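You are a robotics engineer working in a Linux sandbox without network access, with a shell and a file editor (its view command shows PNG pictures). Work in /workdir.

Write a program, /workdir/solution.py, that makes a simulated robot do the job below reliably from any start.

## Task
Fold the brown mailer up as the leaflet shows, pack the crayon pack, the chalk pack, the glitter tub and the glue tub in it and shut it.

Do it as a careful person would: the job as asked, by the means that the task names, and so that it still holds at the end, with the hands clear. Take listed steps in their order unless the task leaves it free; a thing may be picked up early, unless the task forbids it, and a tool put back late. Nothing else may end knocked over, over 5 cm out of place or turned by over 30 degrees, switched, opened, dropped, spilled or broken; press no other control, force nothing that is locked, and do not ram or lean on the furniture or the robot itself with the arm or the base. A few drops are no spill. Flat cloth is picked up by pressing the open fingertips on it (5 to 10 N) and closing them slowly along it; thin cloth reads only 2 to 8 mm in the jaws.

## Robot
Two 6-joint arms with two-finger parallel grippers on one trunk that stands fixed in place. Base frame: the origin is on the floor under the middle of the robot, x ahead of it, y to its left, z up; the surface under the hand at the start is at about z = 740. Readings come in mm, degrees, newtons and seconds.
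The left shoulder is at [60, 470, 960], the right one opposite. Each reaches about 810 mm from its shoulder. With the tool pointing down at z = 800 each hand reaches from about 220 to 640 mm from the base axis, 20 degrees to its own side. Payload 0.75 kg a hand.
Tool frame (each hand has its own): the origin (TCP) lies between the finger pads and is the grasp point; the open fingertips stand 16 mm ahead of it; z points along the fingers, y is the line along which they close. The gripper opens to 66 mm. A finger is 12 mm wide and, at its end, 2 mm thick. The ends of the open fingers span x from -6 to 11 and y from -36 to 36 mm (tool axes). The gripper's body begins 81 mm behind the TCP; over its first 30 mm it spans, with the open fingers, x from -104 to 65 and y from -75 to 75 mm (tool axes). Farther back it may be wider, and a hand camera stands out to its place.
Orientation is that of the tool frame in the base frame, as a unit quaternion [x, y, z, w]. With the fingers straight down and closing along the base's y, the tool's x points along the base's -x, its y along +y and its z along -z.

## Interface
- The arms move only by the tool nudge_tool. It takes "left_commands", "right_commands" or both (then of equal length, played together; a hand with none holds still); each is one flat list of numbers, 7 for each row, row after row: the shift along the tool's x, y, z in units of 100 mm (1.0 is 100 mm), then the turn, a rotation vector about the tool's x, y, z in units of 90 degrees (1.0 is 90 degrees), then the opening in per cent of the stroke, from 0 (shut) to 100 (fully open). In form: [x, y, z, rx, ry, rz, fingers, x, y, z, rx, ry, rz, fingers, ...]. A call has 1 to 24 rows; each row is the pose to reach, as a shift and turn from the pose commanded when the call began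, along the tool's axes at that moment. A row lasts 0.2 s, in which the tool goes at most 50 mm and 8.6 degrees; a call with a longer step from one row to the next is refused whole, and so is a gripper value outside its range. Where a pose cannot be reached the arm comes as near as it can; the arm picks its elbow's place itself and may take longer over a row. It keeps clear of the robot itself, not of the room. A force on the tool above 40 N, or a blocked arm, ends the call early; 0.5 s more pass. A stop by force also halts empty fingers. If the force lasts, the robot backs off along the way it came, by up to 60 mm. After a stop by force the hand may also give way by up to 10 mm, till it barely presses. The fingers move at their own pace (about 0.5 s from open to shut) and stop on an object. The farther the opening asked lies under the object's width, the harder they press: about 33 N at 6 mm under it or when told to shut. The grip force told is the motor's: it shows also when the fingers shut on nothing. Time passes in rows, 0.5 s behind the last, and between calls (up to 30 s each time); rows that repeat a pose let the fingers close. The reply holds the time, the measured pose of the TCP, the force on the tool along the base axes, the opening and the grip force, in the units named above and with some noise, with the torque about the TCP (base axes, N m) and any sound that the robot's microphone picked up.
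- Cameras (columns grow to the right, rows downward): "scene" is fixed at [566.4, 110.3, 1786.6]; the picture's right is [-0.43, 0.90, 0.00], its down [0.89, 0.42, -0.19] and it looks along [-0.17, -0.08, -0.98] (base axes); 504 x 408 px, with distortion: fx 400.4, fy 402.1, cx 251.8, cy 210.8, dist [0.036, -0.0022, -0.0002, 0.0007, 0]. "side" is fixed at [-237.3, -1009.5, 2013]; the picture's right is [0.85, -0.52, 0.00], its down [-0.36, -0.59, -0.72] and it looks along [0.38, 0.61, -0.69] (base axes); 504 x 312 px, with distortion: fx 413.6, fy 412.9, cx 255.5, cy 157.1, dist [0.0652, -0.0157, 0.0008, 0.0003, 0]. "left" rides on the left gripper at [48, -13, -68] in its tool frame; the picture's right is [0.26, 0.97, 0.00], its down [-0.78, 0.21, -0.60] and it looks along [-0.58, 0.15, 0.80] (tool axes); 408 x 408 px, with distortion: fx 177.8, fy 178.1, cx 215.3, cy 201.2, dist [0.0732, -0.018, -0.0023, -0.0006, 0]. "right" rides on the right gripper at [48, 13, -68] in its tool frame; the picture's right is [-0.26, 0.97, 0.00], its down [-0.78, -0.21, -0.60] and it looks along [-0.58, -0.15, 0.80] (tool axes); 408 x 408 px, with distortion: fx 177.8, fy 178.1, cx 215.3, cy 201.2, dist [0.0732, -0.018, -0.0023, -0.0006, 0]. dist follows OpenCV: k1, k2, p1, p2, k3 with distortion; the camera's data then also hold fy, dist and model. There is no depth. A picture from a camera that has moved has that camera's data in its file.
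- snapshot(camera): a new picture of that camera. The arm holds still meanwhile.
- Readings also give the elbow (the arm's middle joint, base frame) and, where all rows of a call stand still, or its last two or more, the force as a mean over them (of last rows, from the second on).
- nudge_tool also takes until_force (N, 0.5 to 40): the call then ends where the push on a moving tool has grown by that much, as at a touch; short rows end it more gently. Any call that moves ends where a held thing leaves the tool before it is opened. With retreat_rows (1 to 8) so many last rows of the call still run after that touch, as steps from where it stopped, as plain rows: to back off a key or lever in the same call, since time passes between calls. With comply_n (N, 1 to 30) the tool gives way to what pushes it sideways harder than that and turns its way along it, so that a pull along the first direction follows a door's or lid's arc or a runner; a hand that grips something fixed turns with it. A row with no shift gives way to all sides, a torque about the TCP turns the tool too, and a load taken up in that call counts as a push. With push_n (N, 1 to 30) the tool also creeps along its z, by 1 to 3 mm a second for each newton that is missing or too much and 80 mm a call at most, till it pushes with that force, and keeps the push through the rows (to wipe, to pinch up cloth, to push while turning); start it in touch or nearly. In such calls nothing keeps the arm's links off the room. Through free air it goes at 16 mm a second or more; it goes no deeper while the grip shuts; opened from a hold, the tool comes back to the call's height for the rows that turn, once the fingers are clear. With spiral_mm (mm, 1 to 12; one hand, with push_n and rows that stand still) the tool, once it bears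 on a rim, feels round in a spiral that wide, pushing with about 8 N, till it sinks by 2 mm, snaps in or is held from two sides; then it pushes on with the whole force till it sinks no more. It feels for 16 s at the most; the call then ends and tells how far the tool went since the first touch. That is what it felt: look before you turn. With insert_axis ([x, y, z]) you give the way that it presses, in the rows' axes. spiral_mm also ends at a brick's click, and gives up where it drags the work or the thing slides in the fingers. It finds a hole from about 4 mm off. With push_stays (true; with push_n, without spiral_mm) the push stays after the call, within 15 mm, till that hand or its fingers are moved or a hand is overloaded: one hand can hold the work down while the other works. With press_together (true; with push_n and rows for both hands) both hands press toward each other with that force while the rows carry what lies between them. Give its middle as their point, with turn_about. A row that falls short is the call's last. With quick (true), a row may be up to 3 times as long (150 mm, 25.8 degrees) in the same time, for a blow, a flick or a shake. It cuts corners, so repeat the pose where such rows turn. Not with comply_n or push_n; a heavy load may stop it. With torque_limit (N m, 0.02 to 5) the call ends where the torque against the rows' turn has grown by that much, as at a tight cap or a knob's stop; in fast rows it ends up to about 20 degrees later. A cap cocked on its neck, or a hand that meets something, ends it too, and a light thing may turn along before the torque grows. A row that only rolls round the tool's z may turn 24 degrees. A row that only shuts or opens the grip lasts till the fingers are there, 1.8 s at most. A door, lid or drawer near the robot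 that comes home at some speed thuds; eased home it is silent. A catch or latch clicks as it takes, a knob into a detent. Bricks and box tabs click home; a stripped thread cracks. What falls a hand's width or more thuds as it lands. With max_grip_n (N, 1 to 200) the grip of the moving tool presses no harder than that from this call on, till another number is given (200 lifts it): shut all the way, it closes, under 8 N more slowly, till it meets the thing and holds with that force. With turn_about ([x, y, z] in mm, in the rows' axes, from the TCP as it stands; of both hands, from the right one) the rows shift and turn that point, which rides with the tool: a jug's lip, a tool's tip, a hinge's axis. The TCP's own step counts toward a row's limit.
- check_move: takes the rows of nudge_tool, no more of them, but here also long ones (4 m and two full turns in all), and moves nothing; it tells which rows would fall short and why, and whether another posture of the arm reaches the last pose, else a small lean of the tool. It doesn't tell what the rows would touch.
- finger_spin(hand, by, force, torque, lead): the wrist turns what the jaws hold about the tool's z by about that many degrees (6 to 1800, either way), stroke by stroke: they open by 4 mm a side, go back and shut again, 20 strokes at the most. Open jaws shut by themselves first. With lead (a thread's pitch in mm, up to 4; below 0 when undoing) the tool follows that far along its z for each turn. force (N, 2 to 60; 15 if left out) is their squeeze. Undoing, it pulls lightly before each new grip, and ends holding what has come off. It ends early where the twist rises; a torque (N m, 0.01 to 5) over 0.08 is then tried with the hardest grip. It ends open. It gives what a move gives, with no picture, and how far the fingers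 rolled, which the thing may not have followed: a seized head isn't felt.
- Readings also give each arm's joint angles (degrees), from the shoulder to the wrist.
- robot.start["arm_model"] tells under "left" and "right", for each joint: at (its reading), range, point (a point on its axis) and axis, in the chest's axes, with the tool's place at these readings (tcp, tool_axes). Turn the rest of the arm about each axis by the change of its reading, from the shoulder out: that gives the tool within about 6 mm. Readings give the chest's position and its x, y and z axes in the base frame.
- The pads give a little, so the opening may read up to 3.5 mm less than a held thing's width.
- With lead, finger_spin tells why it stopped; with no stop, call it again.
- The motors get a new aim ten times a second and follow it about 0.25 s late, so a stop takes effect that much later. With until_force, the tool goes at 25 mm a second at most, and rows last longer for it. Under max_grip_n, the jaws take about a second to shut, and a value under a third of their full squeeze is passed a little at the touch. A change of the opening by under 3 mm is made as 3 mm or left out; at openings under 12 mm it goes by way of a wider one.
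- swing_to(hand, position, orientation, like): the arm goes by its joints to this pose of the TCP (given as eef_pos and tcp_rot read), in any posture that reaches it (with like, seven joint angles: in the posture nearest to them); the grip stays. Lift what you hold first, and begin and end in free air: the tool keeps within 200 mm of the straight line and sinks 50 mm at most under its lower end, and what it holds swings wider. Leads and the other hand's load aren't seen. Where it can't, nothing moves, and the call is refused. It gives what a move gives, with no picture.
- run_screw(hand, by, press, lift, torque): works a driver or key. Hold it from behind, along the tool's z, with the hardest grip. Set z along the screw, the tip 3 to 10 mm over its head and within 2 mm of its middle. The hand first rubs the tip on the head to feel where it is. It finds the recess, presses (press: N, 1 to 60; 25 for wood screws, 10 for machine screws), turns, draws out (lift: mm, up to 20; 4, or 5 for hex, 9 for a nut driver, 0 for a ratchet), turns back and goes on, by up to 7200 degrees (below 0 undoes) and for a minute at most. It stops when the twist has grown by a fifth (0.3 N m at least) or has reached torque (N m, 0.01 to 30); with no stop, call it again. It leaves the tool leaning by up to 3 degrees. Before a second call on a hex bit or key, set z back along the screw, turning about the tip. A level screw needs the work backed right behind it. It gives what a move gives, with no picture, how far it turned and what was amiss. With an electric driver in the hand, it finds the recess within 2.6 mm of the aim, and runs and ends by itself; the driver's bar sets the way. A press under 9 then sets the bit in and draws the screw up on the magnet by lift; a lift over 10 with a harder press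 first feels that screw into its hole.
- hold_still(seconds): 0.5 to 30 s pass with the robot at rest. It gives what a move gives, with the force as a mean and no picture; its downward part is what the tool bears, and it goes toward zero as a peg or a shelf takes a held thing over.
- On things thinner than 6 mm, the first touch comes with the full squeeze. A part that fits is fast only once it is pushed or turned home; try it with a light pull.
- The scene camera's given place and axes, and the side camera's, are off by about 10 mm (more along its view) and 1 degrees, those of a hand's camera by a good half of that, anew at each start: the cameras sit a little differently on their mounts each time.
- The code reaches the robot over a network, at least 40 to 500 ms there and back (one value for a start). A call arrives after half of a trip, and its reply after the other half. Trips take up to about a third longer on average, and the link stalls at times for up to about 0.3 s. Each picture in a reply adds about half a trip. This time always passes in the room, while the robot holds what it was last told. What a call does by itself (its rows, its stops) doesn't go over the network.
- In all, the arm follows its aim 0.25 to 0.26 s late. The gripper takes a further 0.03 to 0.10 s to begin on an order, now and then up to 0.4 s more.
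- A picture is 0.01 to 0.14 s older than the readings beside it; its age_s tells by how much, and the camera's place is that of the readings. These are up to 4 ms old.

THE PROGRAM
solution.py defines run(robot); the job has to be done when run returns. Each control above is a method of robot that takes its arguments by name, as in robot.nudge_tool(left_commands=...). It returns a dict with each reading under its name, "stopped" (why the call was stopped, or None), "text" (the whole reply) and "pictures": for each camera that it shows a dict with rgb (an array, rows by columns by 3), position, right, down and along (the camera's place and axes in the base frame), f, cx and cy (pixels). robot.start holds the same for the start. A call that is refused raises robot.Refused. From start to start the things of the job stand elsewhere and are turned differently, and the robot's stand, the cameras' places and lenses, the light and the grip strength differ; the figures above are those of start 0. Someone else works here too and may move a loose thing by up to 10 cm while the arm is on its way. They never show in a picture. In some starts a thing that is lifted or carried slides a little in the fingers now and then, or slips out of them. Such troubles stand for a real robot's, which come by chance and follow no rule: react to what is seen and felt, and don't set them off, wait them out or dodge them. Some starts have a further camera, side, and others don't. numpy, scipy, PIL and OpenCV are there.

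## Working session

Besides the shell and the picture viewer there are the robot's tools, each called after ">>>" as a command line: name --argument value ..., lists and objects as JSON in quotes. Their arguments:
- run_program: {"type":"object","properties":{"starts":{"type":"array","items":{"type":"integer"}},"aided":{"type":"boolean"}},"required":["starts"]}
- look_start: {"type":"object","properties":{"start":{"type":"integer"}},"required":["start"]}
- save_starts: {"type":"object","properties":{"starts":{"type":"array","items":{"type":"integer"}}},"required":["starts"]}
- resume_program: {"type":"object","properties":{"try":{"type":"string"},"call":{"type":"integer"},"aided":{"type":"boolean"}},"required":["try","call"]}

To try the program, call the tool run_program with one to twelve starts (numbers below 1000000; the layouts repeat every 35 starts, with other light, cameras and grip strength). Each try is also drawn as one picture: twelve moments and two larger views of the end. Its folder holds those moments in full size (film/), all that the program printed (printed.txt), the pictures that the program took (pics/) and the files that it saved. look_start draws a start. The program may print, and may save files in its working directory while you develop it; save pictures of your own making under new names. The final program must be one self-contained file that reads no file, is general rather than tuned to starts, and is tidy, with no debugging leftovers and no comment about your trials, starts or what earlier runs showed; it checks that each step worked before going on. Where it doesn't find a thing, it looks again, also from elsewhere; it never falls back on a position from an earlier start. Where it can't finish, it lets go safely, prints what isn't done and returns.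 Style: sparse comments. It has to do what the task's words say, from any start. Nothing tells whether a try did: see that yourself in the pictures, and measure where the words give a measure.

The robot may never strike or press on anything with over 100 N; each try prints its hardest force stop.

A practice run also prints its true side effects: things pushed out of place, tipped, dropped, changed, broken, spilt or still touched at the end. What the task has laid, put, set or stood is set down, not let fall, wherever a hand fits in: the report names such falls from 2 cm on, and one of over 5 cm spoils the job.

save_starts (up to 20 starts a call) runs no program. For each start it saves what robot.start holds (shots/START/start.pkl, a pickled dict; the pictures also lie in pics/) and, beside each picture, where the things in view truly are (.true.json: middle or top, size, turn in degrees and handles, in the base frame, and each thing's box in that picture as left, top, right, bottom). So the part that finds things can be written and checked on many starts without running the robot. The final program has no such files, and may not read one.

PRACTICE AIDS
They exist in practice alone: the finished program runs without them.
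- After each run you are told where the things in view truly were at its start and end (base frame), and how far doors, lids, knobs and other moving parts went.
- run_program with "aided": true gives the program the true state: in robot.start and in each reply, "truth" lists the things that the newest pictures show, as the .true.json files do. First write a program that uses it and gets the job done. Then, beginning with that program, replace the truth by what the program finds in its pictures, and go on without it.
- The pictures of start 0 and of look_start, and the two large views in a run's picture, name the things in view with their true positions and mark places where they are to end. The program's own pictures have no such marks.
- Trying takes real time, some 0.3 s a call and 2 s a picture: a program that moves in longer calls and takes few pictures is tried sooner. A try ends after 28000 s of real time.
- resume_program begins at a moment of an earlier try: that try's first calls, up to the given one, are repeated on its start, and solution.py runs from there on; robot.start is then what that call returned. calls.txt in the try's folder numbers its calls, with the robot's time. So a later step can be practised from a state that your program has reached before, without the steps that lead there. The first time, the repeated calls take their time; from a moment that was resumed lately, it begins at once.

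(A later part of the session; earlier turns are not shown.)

```bash
cd /workdir; cat src/core.py src/see.py
```

```text
"""Fold a roll-end mailer, pack four things from the tray into it and shut it.

Lengths are in mm and angles in degrees. The mailer's frame has u to its right,
v from its front wall toward the lid and w up.
"""
import re
from functools import partial
from itertools import product, takewhile

import cv2
import numpy as np
from scipy.ndimage import map_coordinates
from scipy.spatial.transform import Rotation

TABLE = 740.0
OPEN = 66.0
UP = np.array([0.0, 0.0, 1.0])
DOWN = np.diag([-1.0, 1.0, -1.0])
UPPER_ARM, FOREARM, HAND = 305.9, 300.0, 199.7
JOINT_LOW = np.array([-170, -100, 8, -170, 6, -171])
JOINT_HIGH = np.array([170, 68.5, 174, 170, 124, 171])
FRICTION_LAG = np.array([0.1, 0.62, 0.4, 0.1, 0.1, 0.1])
JOINT_STIFFNESS = np.array([69, 265, 260, 60, 115, 60.0])
NO_LOAD = np.zeros(3)


def block(*spans):
    steps = [np.linspace(a, b, int((b - a) / 24) + 2) for a, b in spans]
    return np.stack(np.meshgrid(*steps), -1).reshape(-1, 3)


BODY = np.vstack([block((-28, 28), (-75, 75), (-110, -78)), block((28, 68), (-25, 25), (-95, -68)),
                  block((-125, -28), (-22, 22), (-150, -97)), block((-35, 35), (-30, 30), (-230, -110))])
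FINGER = np.array([(x, y, 16 - h) for h in range(0, 75, 12) for x in (-0.7 - 0.365 * h, 9.3 + 0.2 * h)
                   for y in (0.1 * h, np.interp(h, (0, 36, 56, 76), (2.3, 18, 25, 28)))])


class Failed(Exception):
    pass


# ---------------------------------------------------------------- geometry

def unit(v):
    v = np.asarray(v, float)
    return v / np.linalg.norm(v)


def sin(a):
    return np.sin(np.radians(a))


def cos(a):
    return np.cos(np.radians(a))


def heading(v):
    return np.degrees(np.arctan2(v[1], v[0]))


def wrap(a, period=360):
    return (a + period / 2) % period - period / 2


def spin(vector):
    return cv2.Rodrigues(np.radians(np.asarray(vector, float)))[0]


def rot(axis, angle):
    return spin(unit(axis) * angle)


def turn_between(a, b):
    return Rotation.from_matrix(b @ a.T).as_rotvec(degrees=True)


def tool_axes(along, closing):
    z = unit(along)
    x = unit(np.cross(closing, z))
    return np.column_stack([x, np.cross(z, x), z])


def fingertip(side=0, width=0.0):
    """The end of one finger's pad (side +-1), or the point between both, in the tool frame."""
    return np.array([4.3, side * width / 2, 16.0])


def hand_points(poses, width):
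    finger = FINGER + [0, width / 2, 0]
    points = np.vstack([BODY, finger, finger * [1, -1, 1]])
    return np.vstack([p + points @ axes.T for p, axes, *_ in poses])


def put(local, point, axes):
    """The tool pose that brings a point of the tool frame to a point of the room."""
    return np.asarray(point, float) - axes @ local, axes


def backed(pose, distance):
    return (pose[0] - distance * pose[1][:, 2], *pose[1:])


# ---------------------------------------------------------------- arms

class Arm:
    """One arm. Poses are true ones: the calibration and the joints' lag are allowed for here."""

    def __init__(self, name, reply):
        self.name = name
        self.sign = -1 if name == "left" else 1
        self.shoulder = np.array([60.0, -470.0 * self.sign, 960.0])
        self.cal = np.zeros(12)
        self.mount = np.zeros(6)
        self.lag = np.column_stack([FRICTION_LAG, np.zeros(6)])
        self.lag_cov = np.array([np.diag([0.25 * b, 0.3]) ** 2 for b in FRICTION_LAG])
        self.drag = np.zeros(6)
        self.opening = OPEN
        self.read(reply)
        self.restart()

    def read(self, reply):
        get = lambda key: np.array(reply[f"{self.name}_{key}"], float)
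        self.q = get("joint angles")[[0, 1, 3, 4, 5, 6]]
        self.reading = get("eef_pos"), Rotation.from_quat(get("tcp_rot")).as_matrix()
        self.force = get("wrist_force")
        self.width = float(get("grip_width"))
        self.squeeze = float(get("grip_force"))

    def restart(self):
        self.sent, self.aim, self.load, self.adrift = self.reading, self.pose, NO_LOAD, True
        self.drag[:] = 0
        self.lag[:, 1] = 0
        self.lag_cov[:, 1, 1] += 0.25

    @property
    def pose(self):
        return self.correct(self.q, *self.reading, self.cal)

    def tip(self, side=0):
        p, axes = self.pose
        return p + axes @ fingertip(side, self.width)

    def forward(self, q):
        out = np.array([cos(q[0]), self.sign * sin(q[0]), 0])
        upper = out * sin(q[1] + 11.3) + UP * cos(q[1] + 11.3)
        fore = out * sin(q[1] + q[2]) + UP * cos(q[1] + q[2])
        pitch = spin(self.sign * fore * q[3]) @ [-out[1], out[0], 0]
        z = spin(pitch * q[4]) @ fore
        y = spin(self.sign * z * q[5]) @ pitch
        return self.shoulder + UPPER_ARM * upper + FOREARM * fore + HAND * z, tool_axes(z, y)

    def inverse(self, p, axes):
        z = axes[:, 2]
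        d = p - HAND * z - self.shoulder
        span = np.linalg.norm(d)
        if not 60 < span < 603:
            return None
        corner = lambda a, b: np.degrees(np.arccos((a * a + span * span - b * b) / (2 * a * span)))
        swept = lambda a, b, about: np.degrees(np.arctan2(np.cross(a, b) @ about, a @ b))
        out = unit([d[0], d[1], 0])
        slope = np.degrees(np.arccos(d[2] / span))
        upper, lower = slope - corner(UPPER_ARM, FOREARM) - 11.3, slope + corner(FOREARM, UPPER_ARM)
        fore = out * sin(lower) + UP * cos(lower)
        pitch = unit(np.cross(fore, z))
        return np.array([self.sign * heading(d), upper, lower - upper,
                         swept(np.cross(UP, out), pitch, self.sign * fore), swept(fore, z, pitch),
                         swept(pitch, axes[:, 1], self.sign * z)])

    def correct(self, q, p, axes, cal):
        """Where a frame on the hand truly is, given where the motors read it."""
        (p0, a0), (p1, a1), base = self.forward(q), self.forward(q + cal[:6]), spin(cal[9:])
        change = a1 @ a0.T
        return self.shoulder + cal[6:9] + base @ (p1 + change @ (p - p0) - self.shoulder), base @ change @ axes

    def solve(self, p, axes, margin=0):
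        base = spin(-self.cal[9:])
        q = self.inverse(self.shoulder + base @ (p - self.shoulder - self.cal[6:9]), base @ axes)
        if q is None:
            return None
        q -= self.cal[:6]
        return q if np.all((q > JOINT_LOW + margin) & (q < JOINT_HIGH - margin)) else None

    def room(self, poses):
        """How far the worst pose of a way is from a joint's limit or the robot's plate; below 0 it won't do."""
        worst, q = np.inf, None
        for p, axes, *_ in poses:
            last, q = q, self.solve(p, axes)
            if q is None or last is not None and np.abs(q - last).max() > 150:
                return -1
            body = p + BODY @ axes.T
            plate = np.maximum(body[:, 0] - 186, body[:, 2] - 842).min()
            worst = min(worst, (q - JOINT_LOW).min(), (JOINT_HIGH - q).min(), plate)
        return worst

    def behind(self, pose, distance):
        """The pose backed off along the hand, as far as the arm gets."""
        return next((backed(pose, d) for d in range(distance, 0, -5) if self.room([backed(pose, d)]) > 0), pose)

    def loaded(self, p, axes, load, margin=-1.5):
        """The joints' aim that holds a pose while the fingertips push with a force."""
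        q = self.solve(p, axes, margin)
        if q is None or not load.any():
            return q
        tips = np.array([a + b @ fingertip() for a, b in map(self.forward, q + np.vstack([np.zeros(6), 0.01 * np.eye(6)]))])
        levers = (tips[1:] - tips[0]) / 1000 / np.radians(0.01)
        return q + np.degrees(levers @ load / JOINT_STIFFNESS)

    def commands(self, rows):
        """The poses to command, each led by the joints' friction lag, so that the hand follows the rows."""
        last, drag, out = self.loaded(*self.aim, self.load, -5), self.drag, []
        for p, axes, opening, load in rows:
            q = self.loaded(p, axes, load)
            if q is None:
                raise Failed(f"the {self.name} hand cannot reach {np.round(p)}")
            if last is not None:
                drag = np.clip(drag + (q - last) / 0.15, -1, 1)
            last = q
            out.append((*self.forward(q + self.lag[:, 0] * drag - self.lag[:, 1]), opening, drag))
        return out

    def learn_lag(self, travel):
        sent, reached = self.inverse(*self.sent), self.inverse(*self.reading)
        if sent is None or reached is None or np.abs(reached - sent).max() > 3:
            return
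        for j, error in enumerate(reached - sent):
            cov, h = self.lag_cov[j], np.array([-self.drag[j], 1.0])
            cov[1, 1] += (0.05 + min(0.3, 0.0015 * travel)) ** 2
            gain = cov @ h / (h @ cov @ h + 0.1 ** 2)
            self.lag[j] += gain * (error - h @ self.lag[j])
            cov -= np.outer(gain, h @ cov)

    def polar(self, p, axes):
        d = p - HAND * axes[:, 2] - self.shoulder
        local = rot(UP, -heading(d)) @ axes
        across = np.cross(-UP, local[:, 2])
        size = max(np.linalg.norm(across), 1e-9)
        lean = across / size * np.degrees(np.arctan2(size, -local[2, 2]))
        twist = heading((spin(-lean) @ local @ DOWN)[:, 0])
        return np.array([heading(d), np.hypot(d[0], d[1]), p[2], lean[0], lean[1], twist])

    def unpolar(self, c):
        axes = rot(UP, c[0]) @ spin([c[3], c[4], 0]) @ rot(UP, c[5]) @ DOWN
        rise, radius = c[2] - HAND * axes[2, 2] - self.shoulder[2], c[1]
        while True:
            p = self.shoulder + rot(UP, c[0]) @ [radius, 0, rise] + HAND * axes[:, 2]
            if radius < c[1] - 60 or self.solve(p, axes) is not None:
                return p, axes
            radius -= 3

    def route(self, goal, height=0, opening=None, start=None):
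        """Waypoints up to a height, round the shoulder and down to the goal."""
        start, end = self.polar(*(start or self.aim)), self.polar(*goal[:2])
        above = [np.r_[c[:2], max(c[2], height), c[3:]] for c in (start, end)]
        way = []
        for a, b in ((start, above[0]), above, (above[1], end)):
            shift = np.linalg.norm(self.unpolar(b)[0] - self.unpolar(a)[0])
            swing = abs(b[0] + b[5] - a[0] - a[5]) + np.linalg.norm(b[3:5] - a[3:5])
            n = int(np.ceil(max(shift / 36, swing / 7) - 0.01))
            way += [(*self.unpolar(a + (b - a) * i / n), opening, NO_LOAD) for i in range(1, n + 1)]
        return way[:-1] + [(*goal[:2], opening, NO_LOAD)]


def subdivide(start, way, step, turn):
    """Rows along waypoints (position, axes[, opening[, load]]); what is left out or None stays as it was."""
    p, axes, opening, load = start
    rows = []
    for waypoint in way:
        p1, axes1, opening1, load1 = (*waypoint, None, None)[:4]
        opening, load1 = opening if opening1 is None else opening1, load if load1 is None else load1
        swing = turn_between(axes, axes1)
        n = max(1, int(np.ceil(max(np.linalg.norm(p1 - p) / step, np.linalg.norm(swing) / turn,
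                                   np.linalg.norm(load1 - load) / 5))))
        rows += [(p + (p1 - p) * t, spin(swing * t) @ axes, opening, load + (load1 - load) * t)
                 for t in np.arange(1, n + 1) / n]
        p, axes, load = p1, axes1, load1
    return rows


class Rig:
    def __init__(self, robot):
        self.robot = robot
        self.left, self.right = Arm("left", robot.start), Arm("right", robot.start)
        self.arms = self.left, self.right
        self.clicks = 0

    def nudge(self, arm, order, **options):
        p0, axes0 = arm.sent
        rows = [float(x) for p, axes, opening, *_ in order
                for x in (*axes0.T @ (p - p0) / 100, *axes0.T @ turn_between(axes0, axes) / 90, 100 * opening / OPEN)]
        reply = self.robot.nudge_tool(**{f"{arm.name}_commands": rows}, **options)
        for each in self.arms:
            each.read(reply)
        self.clicks += reply["text"].count("click")
        return reply

    def anchor(self, arm):
        """Nudges count from the last command, which a stop changes: make it a known pose again."""
        (p, axes), q = arm.sent, arm.q
        if arm.adrift:
            arm.read(self.robot.swing_to(hand=arm.name, position=p.tolist(), like=[*q[:2], 0.0, *q[2:]],
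                                         orientation=Rotation.from_matrix(axes).as_quat().tolist()))
            arm.adrift = False

    def move(self, arm, way, step=42, turn=8, hold=1, free=False, **options):
        """Play waypoints; free says that the hand touches nothing at the end."""
        rows, origin = subdivide((*arm.aim, arm.opening, arm.load), way, step, turn), arm.aim[0]
        rows += rows[-1:] * hold
        while rows:
            order = self.within_limits(arm, rows)
            order = order[:int(np.ceil(len(order) / np.ceil(len(order) / 24)))]
            reply = self.nudge(arm, order, **options)
            slip = re.search(r"row (\d+).*left the tool", reply["stopped"] or "")
            *arm.sent, arm.opening, arm.drag, done = order[int(slip[1]) - 1 if slip else -1]
            if done:
                *arm.aim, _, arm.load = rows[done - 1]
            rows = rows[done:]
            for each in self.arms if reply["stopped"] else ():
                each.adrift = True
                if slip or each is not arm:
                    self.anchor(each)
            if not slip and (reply["stopped"] or "approached as far as" in reply["text"]):
                arm.restart()
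                raise Failed(f"the {arm.name} hand was stopped")
        if free:
            arm.learn_lag(np.linalg.norm(arm.aim[0] - origin))

    @staticmethod
    def within_limits(arm, rows):
        """Commands in steps that a row can take, each with the number of rows that are done by then."""
        last, out = (*arm.sent, arm.opening, NO_LOAD), []
        for done, (p, axes, opening, drag) in enumerate(arm.commands(rows)):
            pieces = subdivide(last, [(p, axes, opening)], 49, 8.5)
            out += [(*piece[:3], drag, done + (piece is pieces[-1])) for piece in pieces]
            last = p, axes, opening, NO_LOAD
        return out

    def travel(self, arm, goal, height=0, opening=None):
        self.move(arm, arm.route(goal, height, opening), hold=2, free=True)

    def arrive(self, arm, way, tolerance=0.8, step=14):
        """Move through free air and correct what the hand ends off by."""
        self.move(arm, way, step, hold=2, free=True)
        for _ in range(3):
            if np.linalg.norm(arm.pose[0] - way[-1][0]) > tolerance:
                arm.aim = arm.pose
                self.move(arm, way[-1:], hold=2, free=True)

    def grip(self, arm, opening, rows=3, force=200):
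        self.move(arm, [(*arm.aim, opening)], hold=rows, max_grip_n=force)

    def let_go(self, arm, back, opening):
        self.move(arm, [(*arm.aim, opening, NO_LOAD)] * 3 + [arm.behind(arm.aim, back)], step=25, hold=0, max_grip_n=200)


# ---------------------------------------------------------------- the mailer's shape

def mirrored(half):
< truncated lines 358-544 >
... image resampled on a level plane; rows run along x and columns along y."""
        x, y = np.meshgrid(*(c + scale * np.arange(n) for c, n in zip(corner, size)), indexing="ij")
        pixels = self.project(np.stack([x, y, np.full_like(x, height)], -1)).astype(np.float32)
        return cv2.remap(image, pixels[..., 0], pixels[..., 1], cv2.INTER_LINEAR)

    def silhouette(self, mailer):
        """The mailer's shape in this view, at half the picture's size."""
        mask = np.zeros(self.card.shape, np.uint8)
        for ring in mailer.rings():
            cv2.fillPoly(mask, [np.round(self.project(ring) * 4 - 2).astype(np.int32)], 1, shift=3)
        return mask

    def leave_out(self, points):
        """Take no account of the part of the picture that these points span."""
        if np.all((points - self.pose[0]) @ self.pose[1][:, 2] > 15):
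            cv2.fillConvexPoly(self.card, cv2.convexHull(np.int32(self.project(points) / 2)), 0)

    def agreement(self, mailer):
        """The share of card and bare table, in and around the mailer's shape, that is where it should be."""
        mask = self.silhouette(mailer)
        around = cv2.dilate(mask, np.ones((9, 9))) - cv2.dilate(mask, np.ones((3, 3)))
        signed = self.card * (cv2.erode(mask, np.ones((3, 3))) - around.astype(np.float32))
        return signed[signed > 0].sum() / (np.abs(signed).sum() + 5)


def peaks(strength, offsets, floor):
    """For each row, the place of the highest peak to a fraction of a step, and whether it counts."""
    rows, best = np.arange(len(strength)), strength.argmax(1)
    top = strength[rows, best]
    near = (best[:, None] + np.arange(-3, 4)).clip(0, len(offsets) - 1)
    weight = np.maximum(strength[rows[:, None], near] - 0.5 * top[:, None], 0) + 1e-9
    return dot(weight, offsets[near]) / weight.sum(1), (top > floor) & (best > 0) & (best < len(offsets) - 1)


def image_normals(view, pose, points, tangents):
    pixels = view.project(points, pose)
    along = view.project(points + 0.2 * tangents, pose) - pixels
    return pixels, along[:, ::-1] * [-1, 1] / (np.linalg.norm(along, axis=1, keepdims=True) + 1e-9)


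class Outline:
    """The card's edges against the table or the room, as found near where a view should show them."""

    def __init__(self, view, mailer, reach):
        eye = view.pose[0]
        index = SAMPLES[:, 0].astype(int)
        axes, origins = (a[index] for a in mailer.frames())
        local = np.column_stack([SAMPLES[:, 1:3], np.zeros(len(index))])
        middle = origins + np.einsum("nij,nj->ni", axes, local)
        out, face = np.einsum("nij,nj->ni", axes[:, :, :2], SAMPLES[:, 3:5]), axes[:, :, 2]
        tangent, distance = np.cross(face, out), np.linalg.norm(middle - eye, axis=1)
        across = np.cross(tangent, middle - eye)
        across *= (np.sign(dot(across, out)) / np.linalg.norm(across, axis=1))[:, None]
        local[:, 2] = np.where(dot(across, face) > 0, 1, -1) * np.where(dot(face, eye - middle) * dot(across, face) > 0, 1.5, 0.8)
        points = middle + face * local[:, 2:]
        pixels, normals = image_normals(view, view.pose, points, tangent)
        normals *= np.sign(dot(normals, view.project(points + across) - pixels))[:, None]
        beside = mailer.hits(eye, points + across * (0.8 + 2.5 * distance / view.picture["f"])[:, None])
        slot = SAMPLES[:, 5] > 0
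        beside[slot, 0] = np.inf
        self.expected = (np.isinf(beside).all(1) & view.holds(pixels) & (dot(across, out) > 0.12)
                         & ~(slot & (distance > 2 * view.picture["f"])))
        offsets = np.arange(-reach - 3, reach + 3.1, 0.5)
        line = pixels[self.expected, None] + normals[self.expected, None] * offsets[:, None]
        warmth, light = sample(view.warmth, line), sample(view.light, line)
        clear = (light[:, 12:] > np.maximum(0.7 * light[:, :-12], 40)) & (warmth[:, :-12] - warmth[:, 12:] > 0.16)
        strength = (warmth[:, 4:-8] - warmth[:, 8:-4]) * cv2.dilate(clear.astype(np.uint8), np.ones((1, 5)))
        found, good = peaks(strength * (1 - 0.3 * (offsets[6:-6] / reach) ** 2), offsets[6:-6], 0.08)
        keep = np.flatnonzero(self.expected)[good]
        self.view, self.index, self.local, self.normals = view, index[keep], local[keep], normals[keep]
        self.pixels = pixels[keep] + self.normals * found[good, None]

    def misfit(self, frames, pose):
        points = frames[1][self.index] + np.einsum("nij,nj->ni", frames[0][self.index], self.local)
        return dot(self.view.project(points, pose) - self.pixels, self.normals)


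def adjust(misfit, x, spread, scale, rounds=3, noise=0.7):
    """Robust least squares with a prior about zero. Returns the parameters and their deviations."""
    for _ in range(rounds):
        error = misfit(x)
        slope = np.column_stack([(misfit(x + 0.02 * e) - error) / 0.02 for e in np.eye(len(x))])
        weight = 1 / (1 + (error / scale) ** 2) / noise ** 2
        normal = slope.T @ (slope * weight[:, None]) + np.diag(spread ** -2.0)
        x = x - np.linalg.solve(normal, slope.T @ (weight * error) + x / spread ** 2)
    return x, np.sqrt(np.diag(np.linalg.inv(normal)))


def match_flat(view, image, outlines, height, yaws, middle, reach, scale=4.0, band=5, depth=0):
    """The best (x, y, yaw) of a level shape in an image that is 1 on it and -1 beside it, and how well it agrees.

    The sides that show below a shape with a depth count neither way.
    """
    skirt = (view.pose[0][:2] - middle[:2]) * depth / (view.pose[0][2] - height + depth)
    half = int((max(np.linalg.norm(outline, axis=1).max() for outline in outlines) + np.abs(skirt).max()) / scale) + band + 2
    steps = half + int(reach / scale)
    corner = np.array(middle[:2]) - steps * scale
    seen, ring = view.from_above(image, corner, (2 * steps + 1,) * 2, scale, height), np.ones((2 * band + 1,) * 2)
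    best = -np.inf, None
    for yaw in yaws:
        top, whole = np.zeros((2, 2 * half + 1, 2 * half + 1), np.uint8)
        for outline in outlines:
            spots = outline @ rot(UP, yaw)[:2, :2].T
            for mask, points in ((top, spots), (whole, np.vstack([spots, spots + skirt]))):
                cv2.fillConvexPoly(mask, cv2.convexHull(np.int32((points[:, ::-1] / scale + half) * 16)), 1, shift=4)
        pattern = cv2.erode(top, ring) * -0.6 + top + whole - cv2.dilate(whole, ring)
        score = cv2.matchTemplate(seen, pattern.astype(np.float32), cv2.TM_CCORR) / np.abs(pattern).sum()
        i, j = np.unravel_index(score.argmax(), score.shape)
        if score[i, j] > best[0]:
            best = score[i, j], (*(corner + scale * (np.array([i, j]) + half)), yaw)
    return best[::-1]


def match_blank(view, yaws, middle, reach):
    place, score = match_flat(view, view.card_or_table, [sides[0] for sides in SIDES], TABLE + 3, yaws, middle, reach)
    return Mailer(*place), score


def finger_edges(width):
    """Points and directions along the fingers' outlines, in the tool frame."""
    points, tangents = [], []
    for a, b, n in (((16.5, 17.9, -20), (9.7, 3.2, 13.8), 14), ((7.5, 0.05, 16.3), (1, 0.05, 15.8), 5),
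                    ((-1.66, 0.34, 12.95), (-23, 6.3, -45), 16)):
        points.append(np.linspace(a, b, n) + [0, width / 2, 0])
        tangents.append(np.tile(unit(np.subtract(b, a)), (n, 1)))
    points, tangents = np.vstack(points), np.vstack(tangents)
    return np.vstack([points, points * [1, -1, 1]]), np.vstack([tangents, tangents * [-1, 1, -1]])


def find_mount(views, width):
    """How a hand camera sits on its gripper, from the open fingers in its pictures."""
    view, light = views[0], np.mean([v.light for v in views], 0)
    (p, axes), (eye, look) = view.tool, view.given
    pose = lambda m: (axes.T @ (eye - p) + m[:3], spin(m[3:]) @ axes.T @ look)
    points, tangents = finger_edges(width)
    normals = image_normals(view, pose(np.zeros(6)), points, tangents)[1]
    shifts = np.stack(np.meshgrid(*[np.arange(-20, 20.1, 2)] * 3), -1).reshape(-1, 1, 3)
    pixels = view.project(points - shifts, pose(np.zeros(6)))
    contrast = np.clip(sample(light, pixels + 3 * normals) - sample(light, pixels - 3 * normals), -50, 50)
    inside = view.holds(pixels)
    mount = np.r_[shifts[(dot(contrast, inside) / (inside.sum(1) + 15)).argmax(), 0], 0, 0, 0]
    for reach in (10, 6, 3):
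        pixels, normals = image_normals(view, pose(mount), points, tangents)
        offsets = np.arange(-reach - 1, reach + 1.1, 0.5)
        profile = sample(light, pixels[:, None] + normals[:, None] * offsets[:, None])
        found, good = peaks(profile[:, 4:] - profile[:, :-4], offsets[2:-2], 12)
        good &= view.holds(pixels)
        misfit = lambda m: (dot(view.project(points, pose(m)) - pixels, normals) - found)[good]
        mount = adjust(misfit, mount, np.array([7, 7, 7, 0.5, 0.5, 0.5]), reach / 4, noise=0.4)[0]
    if (np.abs(misfit(mount)) < 1).sum() < 35:
        raise Failed("a hand camera does not show its fingers")
    return mount


ARM_SPREAD = np.array([1, 1, 1, 2.5, 2.5, 3.5, 4, 4, 2, 0.4, 0.4, 0.1])
SCENE_SPREAD = np.array([10, 10, 15, 1, 1, 1.0])


def calibrate(arms, scene, views, blank):
    """Fit both arms' errors, the scene camera's and the blank's place to pictures of the flat blank."""
    for arm in arms:
        arm.mount = find_mount([v for v in views if v.arm is arm], arm.width)
    mounts = {arm: arm.mount for arm in arms}
    spread = np.r_[40, 40, 5, SCENE_SPREAD, np.tile(np.r_[ARM_SPREAD, 0.3, 0.3, 0.3, 0.3, 0.3, 0.3], 2)]
    part = {arm: slice(9 + 18 * i, 27 + 18 * i) for i, arm in enumerate(arms)}

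    def placed(view, x):
        if not view.arm:
            return view.placed(x[3:9])
        return view.placed(mounts[view.arm] + x[part[view.arm]][12:], x[part[view.arm]][:12])

    def misfit(x):
        frames = blank.moved(*x[:3]).frames()
        return np.concatenate([o.misfit(frames, placed(o.view, x)) for o in outlines])

    x, outlines = np.zeros(len(spread)), []
    for view in [scene] + views:
        view.pose = placed(view, x)
        outlines.append(lock_on(view, blank.moved(*x[:3])))
        x = adjust(misfit, x, spread, 6 if len(outlines) < 7 else 3, rounds=2)[0]
    for reach in (5, 3):
        for view in [scene] + views:
            view.pose = placed(view, x)
        outlines = [Outline(view, blank.moved(*x[:3]), reach) for view in [scene] + views]
        x = adjust(misfit, x, spread, 0.7)[0]
    frames = blank.moved(*x[:3]).frames()
    for arm in arms:
        agree = [(np.abs(o.misfit(frames, placed(o.view, x))) < 1).sum() for o in outlines if o.view.arm is arm]
        if sum(n > 40 for n in agree) < 3:
            raise Failed(f"the {arm.name} hand's pictures do not agree on the blank")
        arm.cal, arm.mount = x[part[arm]][:12], mounts[arm] + x[part[arm]][12:]
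    return x[3:9], blank.moved(*x[:3])


def lock_on(view, blank):
    """The flat blank's edges in a view whose pose is only roughly known."""
    found = match_blank(view, blank.yaw + np.arange(-9, 10, 3), blank(0, 0), 60)[0]
    back = blank.axes @ found.axes.T
    p, axes = blank(0, 0) + back @ (view.pose[0] - found(0, 0)), back @ view.pose[1]
    pose = lambda m: (p + m[:3], spin(m[3:]) @ axes)
    m, frames = np.zeros(6), blank.frames()
    for reach in (10, 7, 5, 3):
        view.pose = pose(m)
        outline = Outline(view, blank, reach)
        m = adjust(lambda m: outline.misfit(frames, pose(m)), m, np.array([10, 10, 10, 2.5, 2.5, 2.5]), reach / 4)[0]
    return outline


def search_place(view, mailer):
    """The mailer's place in the view from above, wherever it has been moved nearby."""
    scale, half, steps = 4.0, 100, 140
    middle = mailer(0, 0)[:2]
    seen = view.from_above(view.card_or_table, middle - steps * scale, (2 * steps + 1,) * 2, scale, TABLE)
    best = -np.inf, mailer
    for turn in range(-48, 49, 4):
        mask = cv2.resize(view.silhouette(mailer.moved(turn=turn)), None, fx=2, fy=2).astype(np.float32)
        shape = view.from_above(mask, middle - half * scale, (2 * half + 1,) * 2, scale, TABLE)
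        score = cv2.matchTemplate(seen, shape, cv2.TM_CCORR)
        i, j = np.unravel_index(score.argmax(), score.shape)
        if score[i, j] - abs(turn) / 4 > best[0]:
            best = score[i, j] - abs(turn) / 4, mailer.moved((i + half - steps) * scale, (j + half - steps) * scale, turn)
    return best[1]


def match_shape(views, mailer, hinges):
    """Move and bend the model till it covers the most card and the least table; hinges maps creases to their ranges."""
    score = lambda m: sum((v.card * v.silhouette(m)).sum() * (1 if v.arm else 8) for v in views)
    best = score(mailer)
    for step in (8, 3):
        for name, (low, high) in hinges.items():
            angles = np.arange(low, high + 1, 7) if step == 8 else mailer.angles[name] + np.array([-3, 3])
            now = mailer.angles[name]
            value, angle = max((score(mailer.bent({name: a})) - abs(a - now) / 2, a) for a in angles)
            if value > best + 10:
                mailer = mailer.bent({name: angle})
                best = score(mailer)
        for _ in range(6):
            moves = [mailer.moved(*(s * step * d)) for d in np.diag([1, 1, 0.4]) for s in (1, -1)]
            values = [score(m) for m in moves]
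            if max(values) < best + 10:
                break
            best, mailer = max(values), moves[np.argmax(values)]
    return mailer


def match_edges(views, mailer, worked):
    """Fit the model to its outline. What the first view's arm is off by there goes into the model."""
    hinges = [name for name, angle in mailer.angles.items() if name in worked or angle not in (0, 90)]
    n, poses = 4 + len(hinges), [view.pose for view in views]
    model = lambda x: mailer.moved(*x[:4]).bent({name: mailer.angles[name] + d for name, d in zip(hinges, x[4:])})
    spread = [8, 8, 3, 1.5 if views[0].arm else 0.1] + [10 if name in worked else 4 for name in hinges]
    for view in views:
        spread += [0.1 if view is views[0] else 2.5] * 3 + ([0.5, 0.5, 0.3] if view.arm else [0.1] * 3)
    centres = [eye + 100 * axes[:, 2] if view.arm else mailer(0, 0) for view, (eye, axes) in zip(views, poses)]

    def placed(i, x):
        shift, turn = x[n + 6 * i:][:3], spin(x[n + 6 * i:][3:6])
        return centres[i] + shift + turn @ (poses[i][0] - centres[i]), turn @ poses[i][1]

    def misfit(x):
        frames = model(x).frames()
        return np.concatenate([outline.misfit(frames, placed(i, x)) for i, outline in enumerate(outlines)])

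    x = np.zeros(len(spread))
    for reach in (10, 6, 3):
        for i, view in enumerate(views):
            view.pose = placed(i, x)
        outlines = [Outline(view, model(x), reach if view.arm else min(reach, 4)) for view in views]
        x, deviation = adjust(misfit, x, np.array(spread), reach / 4)
    for view, pose in zip(views, poses):
        view.pose = pose
    x[4:n] *= deviation[4:n] < [4 if name in worked else 1.2 for name in hinges]
    return model(x)
```

```bash
cd /workdir; sed -n 1,195p src/see.py
```

```text
# ---------------------------------------------------------------- the mailer's shape

def mirrored(half):
    return half + [(-u, v) for u, v in half[::-1]]


def cut_panels():
    """name: (parent, a point on the crease, the flat panel's way out from it, convex outline)"""
    tuck = [(86.3, 244.3), (86.3, 279), (81, 292.5), (67, 298.7)]
    panels = {
        "floor": (None, (0, 61.5), (0, -1), mirrored([(103.3, -62.5), (103.3, 62.5)])),
        "front": ("floor", (0, -61.5), (0, -1), mirrored([(100, -124), (100, -61.5)])),
        "back": ("floor", (0, 61.5), (0, 1), mirrored([(100, 61.5), (100, 124.6)])),
        "lid": ("back", (0, 124.6), (0, 1), mirrored([(92, 124.6), (92, 244.3)])),
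        "tuck": ("lid", (0, 244.3), (0, 1), mirrored(tuck)),
    }
    ear = [(100, 65), (155.5, 65), (155.5, 106), (131, 119.7), (100, 122)]
    wing = [(92, 126.5), (103, 130), (115, 136.5), (133, 158), (144.3, 178), (144.3, 217.3), (92, 235.3)]
    for s in (1, -1):
        for name, parent, u, outline in (
                ("outer", "floor", 103.3, [(103.3, -62.7), (166.3, -62.7), (166.3, 62.7), (103.3, 62.7)]),
                ("top", ("outer", s), 166.3, [(166.3, -58.5), (173.1, -58.4), (173.1, 58.4), (166.3, 58.5)]),
                ("inner", ("top", s), 173.1, [(173.1, -58.4), (232.3, -55.8), (232.3, 55.8), (173.1, 58.4)]),
                ("front ear", "front", 100, [(a, -b) for a, b in ear[::-1]]),
                ("back ear", "back", 100, ear),
                ("wing", "lid", 92, wing)):
            panels[name, s] = parent, (s * u, 0), (s, 0), [(s * a, b) for a, b in outline[::s]]
    return panels


PANELS = cut_panels()
NAMES = list(PANELS)
HALF_THICK = 1.5


def panel_sides(outline):
    a = np.array(outline, float)
    along = np.roll(a, -1, 0) - a
    length = np.linalg.norm(along, axis=1)
    along /= length[:, None]
    return a, along, np.column_stack([along[:, 1], -along[:, 0]]), length


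SIDES = [panel_sides(PANELS[name][3]) for name in NAMES]


def edge_samples(spacing=6):
    """Rows of panel, u, v, outward u, outward v, and whether the edge is a slot's."""
    rows = []
    for index, (name, sides) in enumerate(zip(NAMES, SIDES)):
        for corner, along, out, length in zip(*sides):
            n = int((length - 3) / spacing)
            for t in (np.arange(n) + 0.5) / max(n, 1) * (length - 3) + 1.5:
                u, v = corner + along * t
                notch = name == "front" and abs(u) < 13 and v < -120
                tab = abs(u) > 232 and 20 < abs(v) < 46
                if not notch and not tab:
                    rows.append((index, u, v, *out, 0))
    rows += [(0, s * u, t * v, s * d, 0, 1) for s in (1, -1) for t in (1, -1)
             for u, d in ((92.7, 1), (97.3, -1)) for v in (24, 30, 36, 42)]
    return np.array(rows)


SAMPLES = edge_samples()
RINGS = [np.vstack([c + np.outer(np.arange(0, n, 20), a) for c, a, _, n in zip(*sides)]) for sides in SIDES]


class Mailer:
    def __init__(self, x, y, yaw, angles=None, z=TABLE):
        self.x, self.y, self.yaw, self.z = x, y, yaw, z
        self.angles = dict(angles or dict.fromkeys(NAMES, 0.0))
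        self.axes = rot(UP, yaw)
        self.u, self.v = self.axes[:, 0], self.axes[:, 1]

    def __call__(self, u, v, w=0.0):
        return np.array([self.x, self.y, self.z]) + self.axes @ [u, v, w]

    def local(self, point):
        return (np.asarray(point) - self(0, 0)) @ self.axes

    def moved(self, dx=0, dy=0, turn=0, dz=0):
        return Mailer(self.x + dx, self.y + dy, self.yaw + turn, self.angles, self.z + dz)

    def bent(self, angles):
        return Mailer(self.x, self.y, self.yaw, {**self.angles, **angles}, self.z)

    def frames(self):
        """For each panel, the turn and shift from the flat blank's (u, v, 0) to the room."""
        out = {None: (self.axes, self(0, 0, HALF_THICK))}
        for name, (parent, (u, v), (du, dv), _) in PANELS.items():
            axes, origin = out[parent]
            fold, pivot = spin(np.array([dv, -du, 0]) * self.angles[name]), np.array([u, v, 0.0])
            out[name] = axes @ fold, origin + axes @ (pivot - fold @ pivot)
        return np.array([out[n][0] for n in NAMES]), np.array([out[n][1] for n in NAMES])

    def point(self, name, u, v, w=0.0):
        axes, origins = self.frames()
        return origins[NAMES.index(name)] + axes[NAMES.index(name)] @ [u, v, w]

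    def rings(self):
        return [origin + ring @ axes.T[:2] for axes, origin, ring in zip(*self.frames(), RINGS)]

    def label(self, eye):
        """The corners of the lid's printed label, if it faces the eye."""
        axes, origin = (part[NAMES.index("lid")] for part in self.frames())
        corners = origin + np.array(mirrored([(74, 138), (74, 231)])) @ axes.T[:2]
        return [corners] if (eye - origin) @ axes[:, 2] < 0 else []

    def apart(self, other):
        """How far the floor's corners lie from the other one's."""
        return max(np.linalg.norm((self(u, v) - other(u, v))[:2]) for u, v in PANELS["floor"][3])

    def distance(self, points):
        """How near the points come to the card."""
        nearest = np.inf
        for axes, origin, (corner, _, normal, _) in zip(*self.frames(), SIDES):
            local = (points - origin) @ axes
            beside = np.maximum((local[:, :2] @ normal.T - (corner * normal).sum(1)).max(1), 0)
            nearest = min(nearest, np.hypot(beside, local[:, 2]).min())
        return nearest - HALF_THICK

    def hits(self, eye, points):
        """How far along each ray (1 at its point) each panel is met; inf where it is missed."""
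        out = []
        for axes, origin, (corner, _, normal, _) in zip(*self.frames(), SIDES):
            start, ray = (eye - origin) @ axes, (points - eye) @ axes
            t = -start[2] / np.where(np.abs(ray[:, 2]) < 1e-6, 1e-6, ray[:, 2])
            spot = start[:2] + t[:, None] * ray[:, :2]
            inside = (spot @ normal.T - (corner * normal).sum(1) < 0.5).all(1)
            out.append(np.where(inside & (t > 0), t, np.inf))
        return np.array(out).T


# ---------------------------------------------------------------- pictures

def sample(image, pixels):
    return map_coordinates(image, [pixels[..., 1], pixels[..., 0]], order=1, mode="nearest")


def dot(a, b):
    return (a * b).sum(-1)


class View:
    def __init__(self, picture, arm=None, white=None):
        self.picture, self.arm, self.rgb = picture, arm, picture["rgb"]
        self.given = np.array(picture["position"]), np.column_stack([picture[k] for k in ("right", "down", "along")])
        if arm:
            self.q, self.tool = arm.q.copy(), arm.reading
        smooth = cv2.GaussianBlur(self.rgb.astype(np.float32), (0, 0), 0.7)
        self.warmth = np.log((smooth[..., 0] + 8) / (smooth[..., 2] + 8))
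        self.green = np.log((smooth[..., 1] + 8) / (smooth[..., 2] + 8)) - self.warmth / 2
        self.light = smooth.mean(2)
        self.pose = self.given
        self.white = white or self.table_colour()
        warm = np.clip((self.warmth - self.white[0] - 0.27) / 0.12, -1, 1)
        self.card_or_table = (warm * (self.light > np.where(warm > 0, 0.1, 0.6) * self.white[1])).astype(np.float32)
        self.card = cv2.resize(self.card_or_table, None, fx=0.5, fy=0.5, interpolation=cv2.INTER_AREA)

    def table_colour(self):
        bright = self.light > 0.6 * np.percentile(self.light, 90)
        counts, edges = np.histogram(self.warmth[bright], 24, (-0.35, 0.25))
        warmth = edges[np.convolve(counts, [1, 2, 1], "same").argmax()]
        return warmth, np.median(self.light[bright & (np.abs(self.warmth - warmth) < 0.05)])

    def placed(self, mount, cal=None):
        """The camera's true pose, for an error of its mount and a calibration of its arm."""
        p, axes = self.given
        if not self.arm:
            return p + mount[:3], spin(mount[3:]) @ axes
        tool = self.tool[1]
        return self.arm.correct(self.q, p + tool @ mount[:3], spin(tool @ mount[3:]) @ axes, cal)

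    def project(self, points, pose=None):
        p, axes = pose or self.pose
        local = (points - p) @ axes
        depth = np.maximum(local[..., 2], 1e-3)
        x, y = np.clip(local[..., 0] / depth, -2, 2), np.clip(local[..., 1] / depth, -2, 2)
        c = self.picture
        k1, k2, p1, p2 = c.get("dist", np.zeros(4))[:4]
        r2 = np.minimum(x * x + y * y, 3.5)
        k = 1 + k1 * r2 + k2 * r2 * r2
        return np.stack([c["f"] * (x * k + 2 * p1 * x * y + p2 * (r2 + 2 * x * x)) + c["cx"],
                         c.get("fy", c["f"]) * (y * k + 2 * p2 * x * y + p1 * (r2 + 2 * y * y)) + c["cy"]], -1)

    def holds(self, pixels, border=3):
        return ((pixels > border) & (pixels < np.array(self.rgb.shape[1::-1]) - 1 - border)).all(-1)

    def from_above(self, image, corner, size, scale, height):
        """An image resampled on a level plane; rows run along x and columns along y."""
        x, y = np.meshgrid(*(c + scale * np.arange(n) for c, n in zip(corner, size)), indexing="ij")
        pixels = self.project(np.stack([x, y, np.full_like(x, height)], -1)).astype(np.float32)
        return cv2.remap(image, pixels[..., 0], pixels[..., 1], cv2.INTER_LINEAR)
```

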